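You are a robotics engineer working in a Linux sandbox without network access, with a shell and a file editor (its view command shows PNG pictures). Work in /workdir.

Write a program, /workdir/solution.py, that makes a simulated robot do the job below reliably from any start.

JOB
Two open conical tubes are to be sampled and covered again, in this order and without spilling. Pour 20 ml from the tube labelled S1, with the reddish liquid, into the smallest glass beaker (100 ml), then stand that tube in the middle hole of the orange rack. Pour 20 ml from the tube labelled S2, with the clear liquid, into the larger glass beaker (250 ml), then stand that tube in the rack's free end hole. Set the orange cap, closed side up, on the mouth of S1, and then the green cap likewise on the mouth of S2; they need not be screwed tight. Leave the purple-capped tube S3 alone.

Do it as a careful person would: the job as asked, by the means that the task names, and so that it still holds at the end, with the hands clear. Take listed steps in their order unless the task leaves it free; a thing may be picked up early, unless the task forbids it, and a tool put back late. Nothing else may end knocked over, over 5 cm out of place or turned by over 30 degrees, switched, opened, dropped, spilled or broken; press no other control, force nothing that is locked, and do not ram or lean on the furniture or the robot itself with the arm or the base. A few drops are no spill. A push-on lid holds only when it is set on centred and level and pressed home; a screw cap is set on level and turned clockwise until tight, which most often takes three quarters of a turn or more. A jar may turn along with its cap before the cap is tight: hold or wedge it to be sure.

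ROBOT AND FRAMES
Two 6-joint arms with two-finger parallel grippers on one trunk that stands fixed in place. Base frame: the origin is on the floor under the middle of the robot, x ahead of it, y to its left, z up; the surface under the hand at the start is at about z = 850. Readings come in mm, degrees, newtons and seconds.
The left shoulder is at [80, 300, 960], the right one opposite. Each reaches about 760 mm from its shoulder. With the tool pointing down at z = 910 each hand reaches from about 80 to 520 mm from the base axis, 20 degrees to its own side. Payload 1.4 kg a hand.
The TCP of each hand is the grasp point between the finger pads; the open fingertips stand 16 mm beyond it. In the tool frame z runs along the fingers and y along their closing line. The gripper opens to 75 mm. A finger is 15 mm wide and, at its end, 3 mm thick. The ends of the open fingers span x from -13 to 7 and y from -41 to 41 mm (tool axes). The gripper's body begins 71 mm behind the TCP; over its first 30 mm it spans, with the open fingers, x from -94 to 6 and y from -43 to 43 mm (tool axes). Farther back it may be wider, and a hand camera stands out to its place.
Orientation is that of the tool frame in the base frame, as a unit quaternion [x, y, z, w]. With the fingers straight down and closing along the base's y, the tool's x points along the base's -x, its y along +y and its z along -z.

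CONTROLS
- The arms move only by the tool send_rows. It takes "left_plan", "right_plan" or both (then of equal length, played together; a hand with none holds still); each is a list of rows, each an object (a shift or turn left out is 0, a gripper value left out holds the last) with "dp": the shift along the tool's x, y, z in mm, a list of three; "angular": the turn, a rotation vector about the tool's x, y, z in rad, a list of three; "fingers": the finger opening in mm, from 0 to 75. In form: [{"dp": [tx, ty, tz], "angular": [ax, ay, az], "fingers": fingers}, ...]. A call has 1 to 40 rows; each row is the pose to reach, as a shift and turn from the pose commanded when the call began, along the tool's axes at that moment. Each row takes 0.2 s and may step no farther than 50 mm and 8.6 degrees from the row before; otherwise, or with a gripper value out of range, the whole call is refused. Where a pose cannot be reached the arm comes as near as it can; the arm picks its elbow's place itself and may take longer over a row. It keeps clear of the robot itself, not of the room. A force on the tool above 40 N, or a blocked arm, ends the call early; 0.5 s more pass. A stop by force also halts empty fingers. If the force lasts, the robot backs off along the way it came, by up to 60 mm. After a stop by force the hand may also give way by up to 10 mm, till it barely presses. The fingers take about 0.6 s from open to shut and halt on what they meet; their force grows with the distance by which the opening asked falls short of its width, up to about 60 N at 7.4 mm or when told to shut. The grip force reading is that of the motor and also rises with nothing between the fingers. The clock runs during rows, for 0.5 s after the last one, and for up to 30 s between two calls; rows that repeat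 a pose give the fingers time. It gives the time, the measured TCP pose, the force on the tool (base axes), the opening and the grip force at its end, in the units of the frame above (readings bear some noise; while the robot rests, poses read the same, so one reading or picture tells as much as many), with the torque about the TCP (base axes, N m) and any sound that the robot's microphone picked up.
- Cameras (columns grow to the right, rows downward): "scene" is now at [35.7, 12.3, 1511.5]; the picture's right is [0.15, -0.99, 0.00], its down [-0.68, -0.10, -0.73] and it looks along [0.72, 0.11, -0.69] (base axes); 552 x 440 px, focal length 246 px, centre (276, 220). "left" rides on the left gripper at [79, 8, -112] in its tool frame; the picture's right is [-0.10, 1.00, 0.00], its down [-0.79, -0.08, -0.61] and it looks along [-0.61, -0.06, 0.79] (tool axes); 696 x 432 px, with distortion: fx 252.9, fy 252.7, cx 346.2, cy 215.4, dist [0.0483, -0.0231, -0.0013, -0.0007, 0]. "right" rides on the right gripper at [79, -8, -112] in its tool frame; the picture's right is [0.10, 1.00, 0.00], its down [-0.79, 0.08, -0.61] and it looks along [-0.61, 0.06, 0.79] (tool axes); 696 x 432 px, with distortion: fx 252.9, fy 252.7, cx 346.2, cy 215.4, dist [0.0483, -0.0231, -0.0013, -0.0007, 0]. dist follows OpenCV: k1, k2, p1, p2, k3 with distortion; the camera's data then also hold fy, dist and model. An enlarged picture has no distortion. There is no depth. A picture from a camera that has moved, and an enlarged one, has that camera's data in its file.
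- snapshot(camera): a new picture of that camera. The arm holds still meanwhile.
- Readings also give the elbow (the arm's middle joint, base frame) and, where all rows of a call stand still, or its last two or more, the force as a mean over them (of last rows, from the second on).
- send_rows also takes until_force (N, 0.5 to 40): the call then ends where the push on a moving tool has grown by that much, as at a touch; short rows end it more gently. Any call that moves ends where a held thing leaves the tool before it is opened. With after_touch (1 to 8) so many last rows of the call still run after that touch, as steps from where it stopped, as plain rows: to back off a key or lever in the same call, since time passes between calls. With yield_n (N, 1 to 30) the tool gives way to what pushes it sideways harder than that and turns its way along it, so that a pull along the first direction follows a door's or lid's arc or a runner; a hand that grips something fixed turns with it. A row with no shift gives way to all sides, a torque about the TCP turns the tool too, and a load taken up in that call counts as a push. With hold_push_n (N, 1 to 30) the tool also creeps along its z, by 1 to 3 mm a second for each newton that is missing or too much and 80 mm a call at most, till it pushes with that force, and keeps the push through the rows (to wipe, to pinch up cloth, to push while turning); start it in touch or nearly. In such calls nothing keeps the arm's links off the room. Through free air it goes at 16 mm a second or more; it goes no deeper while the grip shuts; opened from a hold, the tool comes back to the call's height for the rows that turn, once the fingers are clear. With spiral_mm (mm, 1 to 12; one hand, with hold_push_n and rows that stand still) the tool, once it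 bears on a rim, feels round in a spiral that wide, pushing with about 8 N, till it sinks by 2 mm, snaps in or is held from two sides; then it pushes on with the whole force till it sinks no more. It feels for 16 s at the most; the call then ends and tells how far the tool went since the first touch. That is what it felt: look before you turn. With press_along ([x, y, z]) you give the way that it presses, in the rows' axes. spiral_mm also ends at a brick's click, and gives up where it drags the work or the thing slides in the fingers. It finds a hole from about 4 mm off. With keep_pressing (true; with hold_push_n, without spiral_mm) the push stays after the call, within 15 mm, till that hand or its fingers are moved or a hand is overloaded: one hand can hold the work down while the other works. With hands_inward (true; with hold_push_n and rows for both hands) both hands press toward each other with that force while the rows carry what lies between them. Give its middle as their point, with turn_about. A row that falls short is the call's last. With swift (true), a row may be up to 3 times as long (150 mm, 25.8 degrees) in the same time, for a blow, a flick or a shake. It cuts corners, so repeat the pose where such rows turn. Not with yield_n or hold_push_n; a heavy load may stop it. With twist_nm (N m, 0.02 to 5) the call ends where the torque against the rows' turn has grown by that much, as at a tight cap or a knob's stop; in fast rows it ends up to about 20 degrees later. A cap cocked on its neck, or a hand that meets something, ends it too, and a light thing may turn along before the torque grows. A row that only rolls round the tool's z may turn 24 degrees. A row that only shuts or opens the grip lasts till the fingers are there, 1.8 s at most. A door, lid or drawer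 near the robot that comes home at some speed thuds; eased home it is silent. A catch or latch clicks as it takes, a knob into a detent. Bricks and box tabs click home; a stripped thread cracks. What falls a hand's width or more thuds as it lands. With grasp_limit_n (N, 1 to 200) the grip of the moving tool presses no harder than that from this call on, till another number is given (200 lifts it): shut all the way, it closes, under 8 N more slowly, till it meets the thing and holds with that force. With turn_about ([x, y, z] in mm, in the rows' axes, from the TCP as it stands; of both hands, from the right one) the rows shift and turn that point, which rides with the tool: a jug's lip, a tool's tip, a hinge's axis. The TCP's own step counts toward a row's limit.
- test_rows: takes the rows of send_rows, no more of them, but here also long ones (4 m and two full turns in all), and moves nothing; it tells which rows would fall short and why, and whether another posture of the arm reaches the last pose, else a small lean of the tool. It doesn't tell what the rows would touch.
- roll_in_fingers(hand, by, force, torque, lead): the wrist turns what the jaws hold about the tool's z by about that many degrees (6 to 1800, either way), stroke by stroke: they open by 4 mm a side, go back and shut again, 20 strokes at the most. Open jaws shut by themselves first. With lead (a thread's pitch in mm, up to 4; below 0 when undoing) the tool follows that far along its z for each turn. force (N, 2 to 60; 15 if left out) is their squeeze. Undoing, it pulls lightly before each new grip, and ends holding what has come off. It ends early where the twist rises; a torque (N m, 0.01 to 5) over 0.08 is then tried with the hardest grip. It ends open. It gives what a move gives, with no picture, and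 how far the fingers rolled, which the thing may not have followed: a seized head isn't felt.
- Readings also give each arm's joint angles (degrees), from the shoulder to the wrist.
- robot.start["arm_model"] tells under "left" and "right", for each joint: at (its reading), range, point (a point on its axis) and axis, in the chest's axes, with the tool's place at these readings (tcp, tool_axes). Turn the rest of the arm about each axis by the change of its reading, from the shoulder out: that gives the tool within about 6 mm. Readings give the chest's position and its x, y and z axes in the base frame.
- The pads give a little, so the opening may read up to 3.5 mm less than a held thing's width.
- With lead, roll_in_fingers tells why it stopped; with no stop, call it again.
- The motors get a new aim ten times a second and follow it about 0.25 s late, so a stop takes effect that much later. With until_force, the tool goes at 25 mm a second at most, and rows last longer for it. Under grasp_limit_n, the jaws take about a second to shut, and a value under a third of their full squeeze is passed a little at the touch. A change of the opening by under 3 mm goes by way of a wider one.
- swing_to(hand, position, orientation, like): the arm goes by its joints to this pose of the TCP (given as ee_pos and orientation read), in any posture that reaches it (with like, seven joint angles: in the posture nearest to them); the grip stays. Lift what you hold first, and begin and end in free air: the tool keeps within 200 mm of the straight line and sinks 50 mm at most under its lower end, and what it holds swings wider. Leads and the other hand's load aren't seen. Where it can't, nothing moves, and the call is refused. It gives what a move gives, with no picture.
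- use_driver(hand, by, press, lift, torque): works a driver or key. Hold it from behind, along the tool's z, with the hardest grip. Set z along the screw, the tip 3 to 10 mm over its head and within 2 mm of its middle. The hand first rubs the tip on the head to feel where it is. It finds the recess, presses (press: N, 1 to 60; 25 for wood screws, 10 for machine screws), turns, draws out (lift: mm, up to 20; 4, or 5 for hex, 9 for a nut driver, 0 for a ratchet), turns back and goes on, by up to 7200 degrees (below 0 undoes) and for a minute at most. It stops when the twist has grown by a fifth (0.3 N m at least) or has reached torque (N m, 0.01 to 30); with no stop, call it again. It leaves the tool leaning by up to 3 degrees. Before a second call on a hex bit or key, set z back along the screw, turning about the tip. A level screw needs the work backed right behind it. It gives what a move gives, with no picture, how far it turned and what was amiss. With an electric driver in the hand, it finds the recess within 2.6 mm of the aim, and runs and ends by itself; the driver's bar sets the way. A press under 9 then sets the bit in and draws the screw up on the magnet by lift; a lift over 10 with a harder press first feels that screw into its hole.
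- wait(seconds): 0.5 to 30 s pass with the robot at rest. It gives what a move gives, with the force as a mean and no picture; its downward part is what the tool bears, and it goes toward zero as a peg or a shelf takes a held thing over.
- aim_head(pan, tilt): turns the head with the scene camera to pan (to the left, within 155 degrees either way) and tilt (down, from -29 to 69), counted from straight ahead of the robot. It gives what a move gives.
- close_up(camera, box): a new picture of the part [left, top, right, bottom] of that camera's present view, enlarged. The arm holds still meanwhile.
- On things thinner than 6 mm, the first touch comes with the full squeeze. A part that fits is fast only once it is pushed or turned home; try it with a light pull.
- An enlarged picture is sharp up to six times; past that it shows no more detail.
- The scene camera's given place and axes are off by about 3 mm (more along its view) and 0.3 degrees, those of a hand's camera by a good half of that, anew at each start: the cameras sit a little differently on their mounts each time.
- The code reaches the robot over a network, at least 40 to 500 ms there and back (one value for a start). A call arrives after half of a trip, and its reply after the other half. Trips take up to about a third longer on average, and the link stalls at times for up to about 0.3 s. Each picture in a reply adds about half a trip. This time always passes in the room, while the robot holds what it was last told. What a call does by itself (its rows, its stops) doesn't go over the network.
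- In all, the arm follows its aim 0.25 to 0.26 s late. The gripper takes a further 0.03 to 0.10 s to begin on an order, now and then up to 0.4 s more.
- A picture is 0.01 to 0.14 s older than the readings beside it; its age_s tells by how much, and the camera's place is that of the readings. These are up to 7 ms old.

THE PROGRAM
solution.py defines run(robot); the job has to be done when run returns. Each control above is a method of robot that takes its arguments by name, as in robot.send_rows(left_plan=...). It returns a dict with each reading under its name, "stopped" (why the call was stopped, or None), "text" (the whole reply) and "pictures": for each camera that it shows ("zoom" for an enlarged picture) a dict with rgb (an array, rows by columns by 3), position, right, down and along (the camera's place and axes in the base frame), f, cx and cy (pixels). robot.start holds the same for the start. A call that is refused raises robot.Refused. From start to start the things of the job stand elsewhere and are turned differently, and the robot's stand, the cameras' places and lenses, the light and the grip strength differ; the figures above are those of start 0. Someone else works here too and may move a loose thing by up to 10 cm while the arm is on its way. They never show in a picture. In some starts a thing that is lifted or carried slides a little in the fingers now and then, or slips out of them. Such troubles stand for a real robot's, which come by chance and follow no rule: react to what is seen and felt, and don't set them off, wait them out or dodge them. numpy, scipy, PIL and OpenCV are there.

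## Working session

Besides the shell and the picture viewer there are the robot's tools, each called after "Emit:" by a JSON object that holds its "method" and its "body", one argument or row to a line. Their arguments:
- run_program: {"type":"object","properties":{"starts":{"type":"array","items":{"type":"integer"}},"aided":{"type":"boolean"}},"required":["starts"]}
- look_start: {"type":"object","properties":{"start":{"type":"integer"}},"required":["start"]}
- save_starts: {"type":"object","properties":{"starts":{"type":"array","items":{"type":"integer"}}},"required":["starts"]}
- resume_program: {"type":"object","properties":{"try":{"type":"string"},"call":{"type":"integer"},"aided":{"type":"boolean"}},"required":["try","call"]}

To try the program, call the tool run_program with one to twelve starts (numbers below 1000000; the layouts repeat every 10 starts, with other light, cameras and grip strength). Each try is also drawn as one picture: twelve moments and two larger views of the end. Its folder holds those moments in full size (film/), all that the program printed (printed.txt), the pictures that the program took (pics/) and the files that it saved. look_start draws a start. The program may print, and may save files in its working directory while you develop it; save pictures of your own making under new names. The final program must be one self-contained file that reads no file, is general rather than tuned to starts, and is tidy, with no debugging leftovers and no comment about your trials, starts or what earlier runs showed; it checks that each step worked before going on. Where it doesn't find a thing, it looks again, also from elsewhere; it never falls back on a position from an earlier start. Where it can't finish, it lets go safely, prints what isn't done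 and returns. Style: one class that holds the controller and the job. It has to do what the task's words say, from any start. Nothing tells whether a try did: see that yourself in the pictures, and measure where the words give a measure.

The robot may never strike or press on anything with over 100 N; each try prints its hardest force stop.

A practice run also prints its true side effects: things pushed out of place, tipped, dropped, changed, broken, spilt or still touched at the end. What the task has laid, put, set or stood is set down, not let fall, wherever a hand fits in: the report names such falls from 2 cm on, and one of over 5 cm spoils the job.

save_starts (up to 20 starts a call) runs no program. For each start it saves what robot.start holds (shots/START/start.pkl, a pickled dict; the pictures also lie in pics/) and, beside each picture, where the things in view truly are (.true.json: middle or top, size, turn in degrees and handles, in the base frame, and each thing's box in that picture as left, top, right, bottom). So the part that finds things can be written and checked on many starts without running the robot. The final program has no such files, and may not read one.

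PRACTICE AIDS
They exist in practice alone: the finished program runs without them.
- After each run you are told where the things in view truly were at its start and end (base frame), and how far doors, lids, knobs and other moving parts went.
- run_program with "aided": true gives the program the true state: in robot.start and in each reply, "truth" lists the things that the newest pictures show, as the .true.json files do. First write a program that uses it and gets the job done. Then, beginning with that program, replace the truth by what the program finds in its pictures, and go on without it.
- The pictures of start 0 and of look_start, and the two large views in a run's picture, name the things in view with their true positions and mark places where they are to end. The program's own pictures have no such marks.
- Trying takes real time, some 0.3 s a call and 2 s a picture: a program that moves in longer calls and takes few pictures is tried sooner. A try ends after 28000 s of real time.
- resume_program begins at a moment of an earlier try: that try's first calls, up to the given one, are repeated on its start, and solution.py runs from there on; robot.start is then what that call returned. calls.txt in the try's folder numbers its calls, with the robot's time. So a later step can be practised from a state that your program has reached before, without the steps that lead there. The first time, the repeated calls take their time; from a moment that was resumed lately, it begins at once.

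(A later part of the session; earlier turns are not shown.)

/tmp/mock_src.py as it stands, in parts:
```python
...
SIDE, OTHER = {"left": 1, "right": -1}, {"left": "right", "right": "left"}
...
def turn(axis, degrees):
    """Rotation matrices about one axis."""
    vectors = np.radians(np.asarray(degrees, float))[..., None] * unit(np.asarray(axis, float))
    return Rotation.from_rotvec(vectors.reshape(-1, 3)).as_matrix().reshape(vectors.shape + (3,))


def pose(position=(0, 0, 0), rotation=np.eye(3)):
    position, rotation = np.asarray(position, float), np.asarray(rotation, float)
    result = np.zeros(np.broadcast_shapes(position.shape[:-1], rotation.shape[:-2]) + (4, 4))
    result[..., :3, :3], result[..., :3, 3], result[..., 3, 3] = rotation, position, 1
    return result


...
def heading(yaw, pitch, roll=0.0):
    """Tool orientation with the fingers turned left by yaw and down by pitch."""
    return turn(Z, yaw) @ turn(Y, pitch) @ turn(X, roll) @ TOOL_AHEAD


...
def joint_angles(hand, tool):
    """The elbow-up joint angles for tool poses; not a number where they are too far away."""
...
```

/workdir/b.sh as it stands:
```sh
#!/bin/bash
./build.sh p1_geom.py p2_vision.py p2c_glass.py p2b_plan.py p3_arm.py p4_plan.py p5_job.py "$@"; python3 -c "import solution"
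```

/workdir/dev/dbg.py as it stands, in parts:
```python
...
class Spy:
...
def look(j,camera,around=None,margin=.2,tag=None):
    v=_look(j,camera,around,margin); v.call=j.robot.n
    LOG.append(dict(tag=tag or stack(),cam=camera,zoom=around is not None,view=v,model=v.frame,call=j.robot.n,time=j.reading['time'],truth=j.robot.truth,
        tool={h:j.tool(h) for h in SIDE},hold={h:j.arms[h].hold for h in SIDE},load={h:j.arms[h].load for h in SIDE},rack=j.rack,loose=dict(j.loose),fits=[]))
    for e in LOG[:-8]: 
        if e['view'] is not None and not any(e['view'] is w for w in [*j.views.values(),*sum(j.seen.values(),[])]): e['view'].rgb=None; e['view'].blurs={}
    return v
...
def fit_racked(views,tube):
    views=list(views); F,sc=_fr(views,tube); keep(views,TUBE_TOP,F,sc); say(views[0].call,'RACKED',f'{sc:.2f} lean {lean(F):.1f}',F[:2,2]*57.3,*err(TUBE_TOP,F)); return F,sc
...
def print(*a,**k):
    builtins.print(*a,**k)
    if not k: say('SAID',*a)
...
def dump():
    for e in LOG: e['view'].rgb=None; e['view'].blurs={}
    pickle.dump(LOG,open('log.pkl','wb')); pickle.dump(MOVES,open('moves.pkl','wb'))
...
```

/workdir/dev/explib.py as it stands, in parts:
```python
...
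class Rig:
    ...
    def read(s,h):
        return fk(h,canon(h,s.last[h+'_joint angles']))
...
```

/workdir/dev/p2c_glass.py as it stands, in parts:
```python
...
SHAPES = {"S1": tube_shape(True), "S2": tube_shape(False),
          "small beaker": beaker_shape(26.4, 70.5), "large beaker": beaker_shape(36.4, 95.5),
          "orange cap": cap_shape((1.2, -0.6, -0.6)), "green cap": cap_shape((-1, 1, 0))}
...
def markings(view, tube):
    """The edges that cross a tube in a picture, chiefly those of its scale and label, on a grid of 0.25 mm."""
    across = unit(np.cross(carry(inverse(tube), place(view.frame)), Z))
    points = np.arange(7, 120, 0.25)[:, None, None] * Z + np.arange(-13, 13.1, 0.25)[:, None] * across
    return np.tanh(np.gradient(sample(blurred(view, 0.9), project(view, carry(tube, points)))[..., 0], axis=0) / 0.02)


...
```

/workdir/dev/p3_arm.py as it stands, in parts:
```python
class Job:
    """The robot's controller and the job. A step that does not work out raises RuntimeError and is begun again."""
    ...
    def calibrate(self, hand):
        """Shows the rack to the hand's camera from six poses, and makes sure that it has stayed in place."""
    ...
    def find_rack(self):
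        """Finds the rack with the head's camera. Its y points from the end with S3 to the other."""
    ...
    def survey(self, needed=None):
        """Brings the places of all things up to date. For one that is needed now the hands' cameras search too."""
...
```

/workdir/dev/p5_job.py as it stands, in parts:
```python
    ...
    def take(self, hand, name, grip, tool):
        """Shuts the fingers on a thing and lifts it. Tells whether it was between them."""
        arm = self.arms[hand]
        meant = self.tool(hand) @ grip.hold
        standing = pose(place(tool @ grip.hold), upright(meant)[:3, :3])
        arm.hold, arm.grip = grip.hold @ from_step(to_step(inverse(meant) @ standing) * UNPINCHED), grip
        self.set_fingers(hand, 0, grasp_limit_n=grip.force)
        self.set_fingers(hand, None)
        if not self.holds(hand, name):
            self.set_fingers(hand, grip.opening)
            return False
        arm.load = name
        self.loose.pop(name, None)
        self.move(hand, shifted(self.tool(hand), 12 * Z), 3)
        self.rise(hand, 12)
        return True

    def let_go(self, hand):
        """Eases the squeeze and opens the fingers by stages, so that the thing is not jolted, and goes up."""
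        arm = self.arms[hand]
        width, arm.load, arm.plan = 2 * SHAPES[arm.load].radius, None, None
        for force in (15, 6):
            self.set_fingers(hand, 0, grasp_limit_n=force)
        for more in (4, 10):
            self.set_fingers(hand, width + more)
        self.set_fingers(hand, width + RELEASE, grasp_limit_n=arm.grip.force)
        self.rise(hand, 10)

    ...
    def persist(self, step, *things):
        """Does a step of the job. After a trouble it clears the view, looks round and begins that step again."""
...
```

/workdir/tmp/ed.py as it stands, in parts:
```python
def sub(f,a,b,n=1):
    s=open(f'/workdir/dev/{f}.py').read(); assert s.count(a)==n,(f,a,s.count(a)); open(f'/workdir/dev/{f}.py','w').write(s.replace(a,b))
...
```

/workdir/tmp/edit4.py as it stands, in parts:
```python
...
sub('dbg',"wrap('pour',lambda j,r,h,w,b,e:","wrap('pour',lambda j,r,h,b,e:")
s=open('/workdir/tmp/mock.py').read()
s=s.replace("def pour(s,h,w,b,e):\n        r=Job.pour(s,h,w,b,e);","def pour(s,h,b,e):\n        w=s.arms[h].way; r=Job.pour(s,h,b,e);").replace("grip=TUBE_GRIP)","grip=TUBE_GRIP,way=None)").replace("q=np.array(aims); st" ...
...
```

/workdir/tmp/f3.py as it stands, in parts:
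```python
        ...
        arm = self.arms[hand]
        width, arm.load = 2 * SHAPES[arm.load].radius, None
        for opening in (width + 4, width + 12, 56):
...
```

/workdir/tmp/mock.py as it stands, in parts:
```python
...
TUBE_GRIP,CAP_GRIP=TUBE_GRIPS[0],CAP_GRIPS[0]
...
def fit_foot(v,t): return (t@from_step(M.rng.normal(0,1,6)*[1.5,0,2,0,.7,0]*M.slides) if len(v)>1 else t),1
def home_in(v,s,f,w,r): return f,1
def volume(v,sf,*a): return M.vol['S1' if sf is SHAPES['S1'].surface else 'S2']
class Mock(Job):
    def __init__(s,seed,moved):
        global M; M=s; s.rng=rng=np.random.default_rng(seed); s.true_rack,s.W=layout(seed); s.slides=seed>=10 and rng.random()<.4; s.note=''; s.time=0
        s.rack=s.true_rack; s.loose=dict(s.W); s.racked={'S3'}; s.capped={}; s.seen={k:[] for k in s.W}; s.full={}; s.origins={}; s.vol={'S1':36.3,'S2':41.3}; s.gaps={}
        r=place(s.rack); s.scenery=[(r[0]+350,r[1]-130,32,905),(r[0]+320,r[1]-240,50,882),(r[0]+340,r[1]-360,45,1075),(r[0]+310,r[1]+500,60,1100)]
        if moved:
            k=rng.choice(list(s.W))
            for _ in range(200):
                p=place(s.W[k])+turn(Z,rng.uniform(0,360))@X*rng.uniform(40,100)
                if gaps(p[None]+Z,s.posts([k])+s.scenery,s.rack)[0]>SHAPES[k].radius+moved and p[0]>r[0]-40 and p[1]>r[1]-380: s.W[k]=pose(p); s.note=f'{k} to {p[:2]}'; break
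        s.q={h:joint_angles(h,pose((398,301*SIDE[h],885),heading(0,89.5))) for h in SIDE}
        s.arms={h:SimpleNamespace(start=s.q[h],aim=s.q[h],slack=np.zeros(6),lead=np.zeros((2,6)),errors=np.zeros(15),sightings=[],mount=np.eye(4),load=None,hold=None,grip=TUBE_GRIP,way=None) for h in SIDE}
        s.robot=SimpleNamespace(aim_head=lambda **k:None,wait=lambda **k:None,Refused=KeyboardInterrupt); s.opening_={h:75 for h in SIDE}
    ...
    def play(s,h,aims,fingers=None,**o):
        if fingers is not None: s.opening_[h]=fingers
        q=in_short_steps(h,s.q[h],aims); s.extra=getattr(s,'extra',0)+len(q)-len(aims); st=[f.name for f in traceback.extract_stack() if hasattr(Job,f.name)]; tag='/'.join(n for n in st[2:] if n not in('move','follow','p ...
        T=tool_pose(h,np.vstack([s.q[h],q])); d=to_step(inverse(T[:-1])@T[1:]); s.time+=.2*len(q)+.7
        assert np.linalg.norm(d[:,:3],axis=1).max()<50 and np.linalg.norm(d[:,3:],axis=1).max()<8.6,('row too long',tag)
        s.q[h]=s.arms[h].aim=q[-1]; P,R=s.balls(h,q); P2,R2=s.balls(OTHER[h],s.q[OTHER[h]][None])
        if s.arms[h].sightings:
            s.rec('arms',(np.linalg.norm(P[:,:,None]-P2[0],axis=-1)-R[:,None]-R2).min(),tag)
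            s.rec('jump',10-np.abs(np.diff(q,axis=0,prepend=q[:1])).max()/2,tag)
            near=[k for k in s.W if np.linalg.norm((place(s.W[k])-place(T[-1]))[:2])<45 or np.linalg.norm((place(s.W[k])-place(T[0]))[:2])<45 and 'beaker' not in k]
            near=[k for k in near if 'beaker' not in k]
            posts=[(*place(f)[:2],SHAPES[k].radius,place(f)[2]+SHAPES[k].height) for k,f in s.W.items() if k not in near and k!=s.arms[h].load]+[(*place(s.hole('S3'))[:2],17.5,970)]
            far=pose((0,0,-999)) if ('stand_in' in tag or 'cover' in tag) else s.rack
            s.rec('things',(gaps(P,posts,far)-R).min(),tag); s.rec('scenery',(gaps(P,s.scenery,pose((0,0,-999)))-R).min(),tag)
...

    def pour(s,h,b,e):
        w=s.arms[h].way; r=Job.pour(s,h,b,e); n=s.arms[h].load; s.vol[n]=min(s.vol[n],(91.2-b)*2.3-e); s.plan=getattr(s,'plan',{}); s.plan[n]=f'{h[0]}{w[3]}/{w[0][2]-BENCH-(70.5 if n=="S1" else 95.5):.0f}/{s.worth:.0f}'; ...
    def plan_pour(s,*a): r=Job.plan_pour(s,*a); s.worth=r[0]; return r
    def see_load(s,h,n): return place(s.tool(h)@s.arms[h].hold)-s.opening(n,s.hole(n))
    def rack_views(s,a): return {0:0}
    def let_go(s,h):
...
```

```bash
cd /workdir; cat dev/p2b_plan.py dev/p4_plan.py; cat tmp/ed.py
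```

```text
# ---------------------------------------------------------------- room for the arm

CLEAR, GRIP_HEIGHT = BENCH + 143, 72.0
TRAVEL = CLEAR + GRIP_HEIGHT
FINGERTIP, RELEASE = np.array([7.0, 0, 16]), 18.0


def raised(tool, height=TRAVEL):
    return shifted(tool, (height - place(tool)[..., 2:]) * Z)


def hand_balls(hand, opening):
    """Balls (x, y, z, radius, in the tool frame) that cover the fingers, the gripper and its camera."""
    balls = [(x, y, -80, 10) for x in np.linspace(-86, -2, 6) for y in np.linspace(-33, 33, 5)]
    balls += [(-44, 0, z, 31) for z in (-105, -135)] + [(-84, 0, -102, 16), (79, 8 * SIDE[hand], -112, 19)]
    balls += [(x, 6 * SIDE[hand], -122, 12) for x in (0, 20, 40, 58)]
    for s in (-1, 1):
        for z, thick in ((13, 2), (2, 3.5), (-10, 6), (-23, 8.5), (-36, 11), (-50, 13), (-64, 13)):
            far = -78 if z < -55 else -8 + 0.65 * (z - 16) + thick / 2
            balls += [(x, s * (opening / 2 + thick + (16 - z) / 25), z, thick + 1)
                      for x in np.linspace(far, 7 - thick, 2 + int(-far / 14))]
    return np.array(balls, float)


def tube_balls():
    return np.array([(0, 0, z, TUBE_RADIUS + 1) for z in np.linspace(8, TUBE_HEIGHT - 7, 9)])


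def arm_balls(hand, tools, q):
    """Middles and radii of balls that cover the wrist and the forearm."""
    wrist = place(tools) - tools[..., :3, :3] @ TCP_FROM_WRIST
    pan, upper, pitch = (np.radians(a)[..., None] for a in (q[..., 0], q[..., 1], q[..., 1:4].sum(-1) - 90))
    out = np.cos(pan) * X + np.sin(pan) * Y
    joint = wrist - WRIST * (np.cos(pitch) * out - np.sin(pitch) * Z)
    motor = wrist + 45 * (np.sin(pitch) * out + np.cos(pitch) * Z)
    elbow = arm_base(hand) + 20 * out + UPPER_ARM * (np.sin(upper) * out + np.cos(upper) * Z)
    middles = [wrist, motor, (wrist + joint) / 2] + [joint + share * (elbow - joint) for share in (0, 0.2, 0.4, 0.6)]
    return np.stack(middles, -2), np.array([40, 42, 45, 52, 50, 50, 50.0])


def gaps(points, posts, rack):
    """The distance from points to the nearest of the rack and some upright cylinders (x, y, radius, top)."""
    def outside(parts):
        return np.linalg.norm(np.maximum(parts, 0), axis=-1) + np.minimum(parts.max(-1), 0)

    local = (points - place(rack)) @ rack[:3, :3]
    nearest = outside(np.abs(local) - [33, 110, RACK_TOP])
    for x, y, radius, top in posts:
        across = np.hypot(points[..., 0] - x, points[..., 1] - y) - radius
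        nearest = np.minimum(nearest, outside(np.stack([across, points[..., 2] - top], -1)))
    return nearest


def held_at(pitch, point, height):
    """The pose in the tool frame of an upright thing whose axis passes a point of the fingers at some height."""
    return inverse(pose(height * Z - heading(0, pitch) @ point, heading(0, pitch)))


# How things are taken: the hold, the opening, the squeeze, the ways in which they are searched from above, the heights
# at which the hand looks again on its way down, how far it trusts those looks (ahead, aside, up), and the height at
# which it carries them. entry is their pose over the opening that they are set in or on: the fit is close, so they
# come with one edge low, which hooks the rim; they are level again when they have sunk by sink.
# The first grip of each list is the usual one. The others serve where a thing is far off or hemmed in.
TUBE_GRIPS = [SimpleNamespace(hold=held_at(pitch, (-3, 0, 0), GRIP_HEIGHT), opening=opening, force=55, ways=SLIDE,
                              looks=(0,), trust=np.array([0.25, 1, 0.25]), travel=TRAVEL,
                              entry=pose((-2.2, 0, 6), turn(Y, 8)), sink=9)
              for pitch, opening in ((28, 70), (28, 50), (20, 50))]
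CAP_GRIPS = [SimpleNamespace(hold=held_at(pitch, (4.9, 0, 17.3), 2.2), opening=opening, force=15, ways=SHIFT,
                             looks=(25, 6), trust=np.ones(3), travel=CLEAR + 20,
                             entry=pose((-2.6, 0, 7), turn(Y, -10)), sink=5)
             for pitch, opening in ((58, 64), (66, 50), (50, 50))]

# Pouring. The liquid clings to the lip, so it only starts to run at CLING degrees past the tilt at which it stops.
# A portion of up to DAB ml is therefore dabbed out: the tube goes that much farther, and straight back.
# The first portion over either side of the tube may be off by DOUBT ml.
DOSE, ML_PER_DEGREE, CLING, DAB, DOUBT = 20.0, 2.3, 1.5, 4.8, 4.0
READY_TILT, TILTS = 56, (0, 15, 30, 42, 52, 60, 66, 72, 78, 83, 88)


def brim_tilt(ml):
    """The tilt at which a tube stops running with so many ml left in it."""
    return 91.2 - ml / ML_PER_DEGREE


def change(before, after):
    """How far, in mm, the ends of a tube have moved between two poses."""
    ends = [0 * Z, TUBE_HEIGHT * Z]
    return np.linalg.norm(carry(after, ends) - carry(before, ends), axis=1).max()


def pouring_poses(hold, spot, retreat, yaw, side, tilts):
    """Tool poses that tilt a held tube, with its lip over a spot and the fingers' heading at yaw.

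    side is the direction round the tube, from its x, in which it is tipped. Short of the tilt at which pouring
    can begin the lip is away from the spot, up to the whole retreat when the tube is upright.
    """
    tilts = np.asarray(tilts, float)
    out = turn(Z, side) @ X
    tipped = turn(np.cross(Z, out), tilts)
    fingers = tipped @ hold[2, :3]
    tipped = turn(Z, yaw - np.degrees(np.arctan2(fingers[:, 1], fingers[:, 0]))) @ tipped
    away = np.cos(np.radians(np.minimum(tilts / 66, 1) * 90))[:, None] ** 2 * retreat
    lip = TUBE_RADIUS * out + TUBE_HEIGHT * Z
    flow = unit((tipped @ (out + Z)) * [1, 1, 0])
    return pose(spot + away - 5 * flow - tipped @ lip, tipped) @ inverse(hold)


def stream_gap(hand, hold, side):
    """How near to the fingers the stream runs when a held tube is tipped to that side."""
    out = turn(Z, side) @ X
    down = np.sin(np.radians(78)) * out - np.cos(np.radians(78)) * Z
    stream = carry(hold, TUBE_RADIUS * out + TUBE_HEIGHT * Z + np.arange(0, 60, 3)[:, None] * down)
    balls = hand_balls(hand, 2 * TUBE_RADIUS)
    return (np.linalg.norm(stream[:, None] - balls[:, :3], axis=-1) - balls[:, 3]).min()

    # ------------------------------------------------------------ planning

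    def hole(self, name):
        """The pose of a tube that stands in its hole of the rack."""
        return self.rack @ pose((0, HOLES[name], RACK_FLOOR))

    def posts(self, skip=()):
        """The things as upright cylinders: x, y, radius and the height of the top."""
        return ([(*place(frame)[:2], SHAPES[name].radius + 0.5, BENCH + SHAPES[name].height)
                 for name, frame in self.loose.items() if name not in skip]
                + [(*place(self.hole(name))[:2], CAP_RADIUS, BENCH + 123) for name in self.racked if name not in skip])

    def room(self, hand, tools, opening, skip=(), hold=None):
        """For each pose, the least gap in mm between the arm, with the tube it holds, and the things."""
        q = self.joints_for(hand, tools)
        reach = joint_room(q)
        balls = hand_balls(hand, opening)
        if hold is not None:
            balls = np.vstack([balls, np.column_stack([carry(hold, tube_balls()[:, :3]), tube_balls()[:, 3]])])
        middles, radii = arm_balls(hand, tools, np.nan_to_num(q))
        points, radii = np.concatenate([carry(tools, balls[:, :3]), middles], -2), np.r_[balls[:, 3], radii]
        gap = (gaps(points, self.posts(skip), self.rack) - radii).min(-1)
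        return np.where(reach < 3, -100, np.minimum(gap, 4 * reach))

    def bearing(self, hand, point):
        away = point - arm_base(hand)
        return np.degrees(np.arctan2(away[1], away[0]))

    def plan_reach(self, hand, point, hold, opening, skip, entry=np.eye(4), depth=0, offsets=np.arange(-60, 61, 5.0)):
        """The best way to face a thing that comes down to a point, tilted as in entry, and sinks some depth upright.

        Gives its worth and the tool's pose at the point.
        """
        way = np.concatenate([pose(np.linspace(0, CLEAR - point[2], 6)[:, None] * Z, entry[:3, :3]),
                              pose(np.linspace(0, -depth, 3)[:, None] * Z)])
        tools = pose(point, turn(Z, self.bearing(hand, point) + offsets)) @ way[:, None] @ inverse(hold)
        worth = np.minimum(self.room(hand, tools, opening, skip).min(0), 22) - 0.06 * np.abs(offsets)
        return worth.max(), tools[0, worth.argmax()]

    def plan_pick(self, name, point):
        """The best way to take a thing at a point: its worth, the hand, the grip and the tool's pose."""
        plans = []
        for rank, grip in enumerate(TUBE_GRIPS if name in HOLES else CAP_GRIPS):
            for hand in SIDE:
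                worth, tool = self.plan_reach(hand, point, grip.hold, grip.opening, [name])
                plans.append((min(worth, 6) + 0.02 * SIDE[hand] * point[1] - 3 * rank, worth, hand, grip, tool))
        return max(plans, key=lambda plan: plan[0])[1:]

    def plan_pour(self, hand, name, beaker, hold):
        """The best way to pour into a beaker: its worth, and the spot, retreat, yaw and side for pouring_poses."""
        rim = carry(self.loose[beaker], SHAPES[beaker].height * Z)
        back = (arm_base(hand) - rim) * [1, 1, 0]
        retreat = unit(back) * max(0, np.linalg.norm(back) - 520) + (TRAVEL + TUBE_HEIGHT - GRIP_HEIGHT - rim[2]) * Z
        offsets, best = np.arange(-48, 49, 8.0), (-np.inf, None)
        yaws = self.bearing(hand, rim) + offsets
        for side in (-72, -64, -56, -48, 48, 56, 64, 72):
            dry = stream_gap(hand, hold, side)
            for height in (20, 28, 38, 50):
                ways = [(rim + height * Z, retreat - height * Z, yaw, side) for yaw in yaws]
                tools = np.array([pouring_poses(hold, *way, TILTS) for way in ways])
                room = np.minimum(self.room(hand, tools, 2 * TUBE_RADIUS, [name, beaker], hold).min(1),
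                                  self.room(hand, tools, 2 * TUBE_RADIUS, [name], hold).min(1) + 8)
                worth = np.minimum(room, 18) - 0.04 * np.abs(offsets) - 0.15 * (height - 20) - 1.5 * max(0, 11 - dry)
                if worth.max() > best[0]:
                    best = worth.max(), ways[worth.argmax()]
        return best

    def plan_watch(self, hand, point, yaw):
        """A pose from which a free hand sees a point over the rack, heading as nearly as it can along yaw."""
        yaws = np.arange(-100, 101, 5.0)
        tools = pose(point * [1, 1, 0] + (BENCH + 205) * Z - turn(Z, yaws) @ (135 * X), heading(yaws, 50))
        worth = np.minimum(joint_room(self.joints_for(hand, tools)), 12) - 0.1 * np.abs(yaws - yaw)
        return tools[worth.argmax()]

    def plan_peek(self, hand, point, yaw):
        """A steep pose just above a thing on the bench from which the hand sees it whole, heading nearly along yaw."""
        grid = np.meshgrid(np.linspace(yaw, self.bearing(hand, point), 7), range(60, 35, -2))
        yaws, pitches = (part.ravel() for part in grid)
        tools = pose(point + 148 * Z - (20 + 5 * (60 - pitches[:, None])) * (turn(Z, yaws) @ X), heading(yaws, pitches))
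        room = joint_room(self.joints_for(hand, np.array([tools, raised(tools)]))).min(0)
        return tools[(20 * np.minimum(room, 4) + pitches - 0.3 * np.abs(yaws - yaw)).argmax()]
def sub(f,a,b,n=1):
    s=open(f'/workdir/dev/{f}.py').read(); assert s.count(a)==n,(f,a,s.count(a)); open(f'/workdir/dev/{f}.py','w').write(s.replace(a,b))
def between(f,a,b,new):
    s=open(f'/workdir/dev/{f}.py').read(); i=s.index(a); k=s.index(b,i) if b else len(s); open(f'/workdir/dev/{f}.py','w').write(s[:i]+new+s[k:])
```

```bash
cd /workdir; python3 - <<'E'
s=open('tmp/mock.py').read()
s=s.replace("def home_in(v,s,f,w,r): return f,1","def home_in(v,s,f,w,r): return f,1\ndef markings(v,t): return 0\ndef fit_racked(v,t):\n    if M.rng.random()<M.leans: return t@pose(rotation=turn(turn(Z,M.rng.uniform(0,360))@X,15)),1\n    return t,1")
s=s.replace("s.full={};","s.doses={}; s.leans=.25*(seed>=1000);")
s=s.replace("grip=TUBE_GRIP,way=None)","grip=TUBE_GRIP,way=None,plan=None,markings=None)")
s=s.replace("s.opening_[h]=fingers","s.opening_[h]=np.ravel(fingers)[0]")
s=s.replace("def pour(s,h,b,e):\n        w=s.arms[h].way; r=Job.pour(s,h,b,e)","def pour(s,h,b,e,d):\n        w=s.arms[h].way; r=Job.pour(s,h,b,e,d)").replace("(91.2-b)*2.3-e","(91.2-e)*2.3")
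s=s.replace("def rack_views(s,a): return {0:0}","def rack_views(s,a): return {0:1}")
open('tmp/mock.py','w').write(s)
E
time python3 tmp/mock.py 0 20; time python3 tmp/mock.py 1000 1020
```

```text
0  ok r-56/38/15 l-56/38/15 {}
1  ok r48/38/15 l-56/38/15 {}
2  ok r-56/38/15 l-56/38/15 {}
3  ok r-56/38/15 l-56/38/15 {}
4  ok r-48/38/15 l-56/38/15 {}
5  ok r-56/38/15 l-56/38/15 {}
6  ok r-56/38/15 l-56/38/15 {}
7  ok r-56/38/15 l-56/38/15 {}
8  ok r48/38/15 l56/38/15 {}
9  ok r48/38/15 l-56/38/15 {}
10  ok r-56/38/15 l-56/38/15 {}
11  ok r48/38/15 l-56/38/15 {}
12  ok r-64/38/15 l-64/38/15 {}
13  ok r-56/38/15 l-56/38/15 {}
14  ok r-48/38/15 l-56/38/15 {}
15  ok r-56/38/15 l-56/38/15 {}
16  ok r-56/38/15 l-56/38/15 {}
17  ok r-56/38/15 l56/38/15 {}
18  ok r48/38/15 l-48/38/15 {}
19  ok r48/38/15 l-56/38/15 {}
bad 0
1000  ok r-56/38/15 l-56/38/15 {}
1001  ok r48/38/15 l-56/38/15 {}
1002  ok r-48/38/15 l-56/38/15 {}
1003  ok r-64/38/15 l-56/38/15 {'things': '1 cover/views_of/stand_up'}
1004  ok r-48/38/15 l-48/38/15 {'things': '-2 cover/views_of/stand_up'}
1005  ok r-48/38/15 l-64/38/15 {'things': '4 cover/views_of/stand_up'}
1006  ok r48/28/15 l-56/38/15 {'things': '-0 cover/views_of/stand_up/park/rise'}
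1007  ok r-56/38/15 l-56/38/15 {}
1008  ok r48/38/8 l48/38/11 {}
1009  ok r48/38/15 l-48/50/12 {'things': '2 cover/views_of/stand_up'}
1010  ok r-56/38/15 l-56/38/15 {'things': '-1 cover/views_of/stand_up'}
1011  ok r48/38/15 l-48/38/14 {'things': '3 cover/views_of/stand_up'}
1012  ok r-48/38/15 l-48/50/13 {'things': '5 stand_in_rack/views_of/stand_up'}
1013  ok r-56/38/15 l-56/38/15 {'things': '4 stand_in_rack/views_of/stand_up'}
1014  ok r-48/38/15 l-56/38/15 {'things': '4 stand_in_rack/views_of/stand_up'}
1015  ok r-48/38/15 l-56/38/15 {'things': '1 cover/views_of/stand_up'}
1016  ok r48/28/15 l-64/38/15 {}
1017  ok r-56/38/15 l-56/38/15 {'things': '2 cover/views_of/stand_up'}
1018  ok r48/38/15 l56/38/15 {'things': '3 cover/views_of/stand_up'}
1019  ok r48/28/16 l-56/38/14 {'things': '-1 cover/views_of/stand_up/set_fingers'}
bad 0
real	0m48.879s
user	0m48.482s
sys	0m0.584s

real	0m57.111s
user	0m56.736s
sys	0m0.560s
```

```bash
cd /workdir; cat dev/e17.py; cat runs/041_start110/printed.txt; sed -n 150,175p runs/041_start110/calls.txt | cut -c1-160
```

```text
def run(robot):
    def see(tag, o):
        for cam in ("right",):
            p = robot.snapshot(camera=cam)
        t = [t for t in p.get("truth", []) if t["name"] == "sample tube" and abs(t["centre"][1] + 50) < 20]
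        print(tag, o["right_ee_pos"], o["right_grip_width"], o["right_wrist_force"], [(x["centre"], x.get("tilt")) for x in t],
              "pitch", round(float(np.degrees(np.arcsin(-Rotation.from_quat(o["right_orientation"]).as_matrix()[2, 2]))), 1))
    see("down", robot.start)
    for n in (20, 6):
        o = robot.send_rows(right_plan=[{"fingers": 0}] * 4, grasp_limit_n=n); see(f"{n}N {o['right_grasp_force']}", o)
    for w in (32, 38):
        see(w, robot.send_rows(right_plan=[{"fingers": w}] * 4))
Once more, since the tube slides in the fingers.
20.6 ml of S1 are in the small beaker.
23.1 ml of S2 are in the large beaker.
Once more, since the tube slides in the fingers.
Once more, since the orange cap does not go onto S1.
Once more, since the orange cap does not go onto S1.
Once more, since the orange cap does not go onto S1.
Once more, since the orange cap does not go onto S1.
Once more, since the orange cap does not go onto S1.
Stopped: the orange cap does not go onto S1. Not done: set the orange cap on S1; set the green cap on S2; make sure that S1 has stayed covered.
150 257.2 s send_rows
151 258.3 s send_rows
152 259.4 s send_rows
153 259.6 s snapshot
154 259.9 s close_up
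155 260.2 s snapshot
156 260.6 s close_up
157 263.6 s send_rows
158 265.9 s send_rows
159 269.1 s send_rows
160 272.1 s send_rows
161 273.8 s send_rows
162 275.5 s send_rows
163 277.2 s send_rows
164 281.5 s send_rows
165 285.0 s send_rows
166 288.1 s send_rows
167 288.3 s close_up
168 292.7 s send_rows
169 296.1 s send_rows
170 296.2 s snapshot
171 296.6 s close_up
172 296.9 s snapshot
173 297.3 s close_up
174 300.5 s send_rows
175 303.4 s send_rows
```

```bash
cd /workdir; cat > dev/e18.py <<'E'


def revive(robot):
    spy=Spy(robot); spy.start=dict(robot.start); spy.start['pictures']={c:robot.snapshot(camera=c)['pictures'][c] for c in('scene','left','right')}
    j=J[0]=Job(spy)
    for h in SIDE: j.arms[h].start=joint_angles(h,pose((398,301*SIDE[h],885),heading(0,89.5)))
    j.find_rack()
    for h in SIDE: j.calibrate(h)
    return j
def tubes(j):
    j.look('scene'); return [(t['centre'],t.get('tilt')) for t in j.robot.truth if t['name'] in('sample tube','tube rack')]
def run(robot):
    j=revive(robot); j.racked={'S3','S1'}; j.survey()
    try:
        print(tubes(j))
        j.persist(j.stand_in_rack,'S1')
        print(tubes(j))
    finally: dump()
E
./b.sh dbg.py e18.py; rm -f log.txt
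```

```text
(no output)
```

Emit:
{"method": "resume_program", "body": {
  "try": "041_start110",
  "call": 166,
  "aided": true
}}

```text
start 110: the program ran to its end; ended at 408 s after 77 calls; force stops 0; side effects: none; picture: runs/044_start110/film.png
truly, at the start (base frame, mm): sample tube middle [608.0, -211.0, 906.0], turned -131.0 degrees; beaker middle [658.0, -113.0, 886.0], turned 34.0 degrees; tube rack hole 3 top [430.0, -50.0, 854.0], turned -90.0 degrees; sample tube middle [548.0, 138.0, 906.0], turned -178.0 degrees; beaker middle [541.0, 11.0, 898.0], turned -131.0 degrees; tube rack hole 1 top [430.0, 34.0, 854.0], turned -90.0 degrees; tube cap middle [460.0, 130.0, 856.0], turned -90.0 degrees; tube cap middle [480.0, 200.0, 856.0], turned -90.0 degrees; sample tube middle [430.0, -134.0, 910.0], turned -90.0 degrees; tube cap middle [430.0, -134.0, 964.0], turned -90.0 degrees; tube rack middle [430.0, -50.0, 877.0], turned -90.0 degrees; tip drawer middle [575.0, 450.0, 716.0], slid to 0.0 (shut 0.0, open 380.0); sponge middle [750.0, -290.0, 866.0]; lab cleaner bottle trigger middle [743.0, -395.0, 1030.0], turned to -0.0 degrees (shut 0.0, open 20.0); pipette stand middle [740.0, 450.0, 959.0], turned -90.0 degrees; hand pipette middle [740.0, 450.0, 985.0], turned -90.0 degrees
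truly, at the end (base frame, mm): sample tube middle [436.0, -49.0, 910.0], turned -121.0 degrees; beaker middle [658.0, -113.0, 886.0], turned 34.0 degrees; tube rack hole 3 top [434.0, -49.0, 854.0], turned -90.0 degrees; sample tube middle [548.0, 138.0, 906.0], turned -178.0 degrees; beaker middle [541.0, 11.0, 898.0], turned -131.0 degrees; tube rack hole 1 top [435.0, 35.0, 854.0], turned -90.0 degrees; tube cap middle [460.0, 130.0, 856.0], turned -90.0 degrees; tube cap middle [480.0, 200.0, 856.0], turned -90.0 degrees; tube cap middle [434.0, -133.0, 964.0], turned -90.0 degrees; sample tube middle [434.0, -133.0, 910.0], turned -90.0 degrees; tube rack middle [434.0, -49.0, 877.0], turned -90.0 degrees; pipette plunger middle [740.0, 450.0, 1096.0], slid to -0.0 (shut 0.0, open 14.0); lab cleaner bottle trigger middle [743.0, -395.0, 1030.0], turned to -0.0 degrees (shut 0.0, open 20.0); hand pipette middle [740.0, 450.0, 985.0], turned -90.0 degrees; tip drawer middle [575.0, 450.0, 716.0], slid to 0.0 (shut 0.0, open 380.0); pipette stand middle [740.0, 450.0, 959.0], turned -90.0 degrees
truly, parts that move: tip drawer slides from 0 (shut) to 380 (open) mm: 0 at the start, 0 to 0 on the way, 0 at the end; lab cleaner bottle trigger turns from 0 (shut) to 20 (open) degrees: -0 at the start, -0 to -0 on the way, -0 at the end; dial turns from 0 (shut) to 355 (open) degrees: 0 at the start, 0 to 0 on the way, 0 at the end; pipette plunger slides from 0 (shut) to 14 (open) mm: -0 at the start, -0 to -0 on the way, -0 at the end
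[([428.0, -51.0, 912.0], 22), ([548.0, 138.0, 906.0], 0), ([431.0, -134.0, 910.0], 0), ([432.0, -50.0, 877.0], 0)]
Once more, since S1 has leaned in its hole.
[([436.0, -49.0, 910.0], 0), ([548.0, 138.0, 906.0], 0), ([434.0, -133.0, 910.0], 0), ([434.0, -49.0, 877.0], 0)]
```

```bash
cd /workdir; cat runs/044_start110/log.txt; cat runs/044_start110/printed.txt
```

```text
316 calib left 6 [ 0.5 -0.7  0.6  2.9 -1.4 -4.   3.2 -7.1 -3.7 -0.1 -0.1 -1.8 -0.2 -0.1 -0.1]
341 calib right 6 [ 0.1 -0.5  0.3  1.4 -0.8 -1.5 -0.2 -3.7  0.1  2.3 -2.4 -4.3 -0.3 -0.2 -0.1]
341 SAID [([428.0, -51.0, 912.0], 22), ([548.0, 138.0, 906.0], 0), ([431.0, -134.0, 910.0], 0), ([432.0, -50.0, 877.0], 0)]
363 45 RACKED 0.96 lean 21.6 [-19.9  -7. ] err [-5.  -1.8 -7.3] 22
387 SAID Once more, since S1 has leaned in its hole.
390 60 find_rack (154, 0.72) [ 2.6  0.6 -0.   0.   0.  -0.3]
407 69 RACKED 0.93 lean 1.4 [0.1 1.4] err [-7.  -2.5  0.2] 0
407 SAID [([436.0, -49.0, 910.0], 0), ([548.0, 138.0, 906.0], 0), ([434.0, -133.0, 910.0], 0), ([434.0, -49.0, 877.0], 0)]
[([428.0, -51.0, 912.0], 22), ([548.0, 138.0, 906.0], 0), ([431.0, -134.0, 910.0], 0), ([432.0, -50.0, 877.0], 0)]
Once more, since S1 has leaned in its hole.
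[([436.0, -49.0, 910.0], 0), ([548.0, 138.0, 906.0], 0), ([434.0, -133.0, 910.0], 0), ([434.0, -49.0, 877.0], 0)]
```

View /workdir/runs/044_start110/film.png

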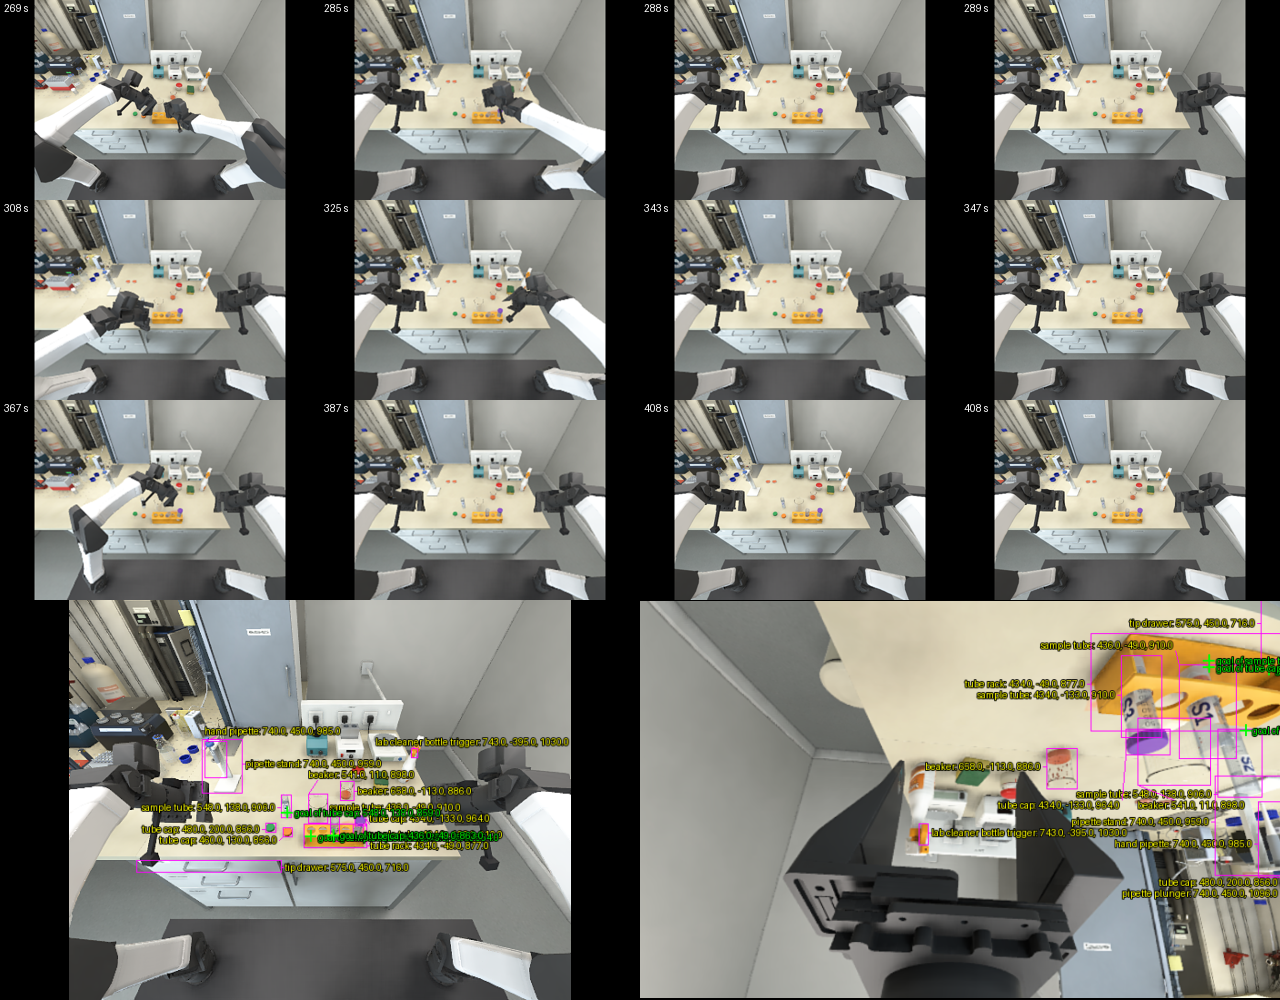

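```bash
cd /workdir; python3 - <<'E'
import sys; sys.path.insert(0,'tmp')
from ed import *
sub('p5_job',"width, arm.load, arm.plan = 2 * SHAPES[arm.load].radius, None, None","width, arm.load = 2 * SHAPES[arm.load].radius, None")
sub('p5_job',"        arm.load = name\n","        arm.load, arm.plan = name, None\n")
E
./b.sh dbg.py; rm -f log.txt
```

```text
(no output)
```

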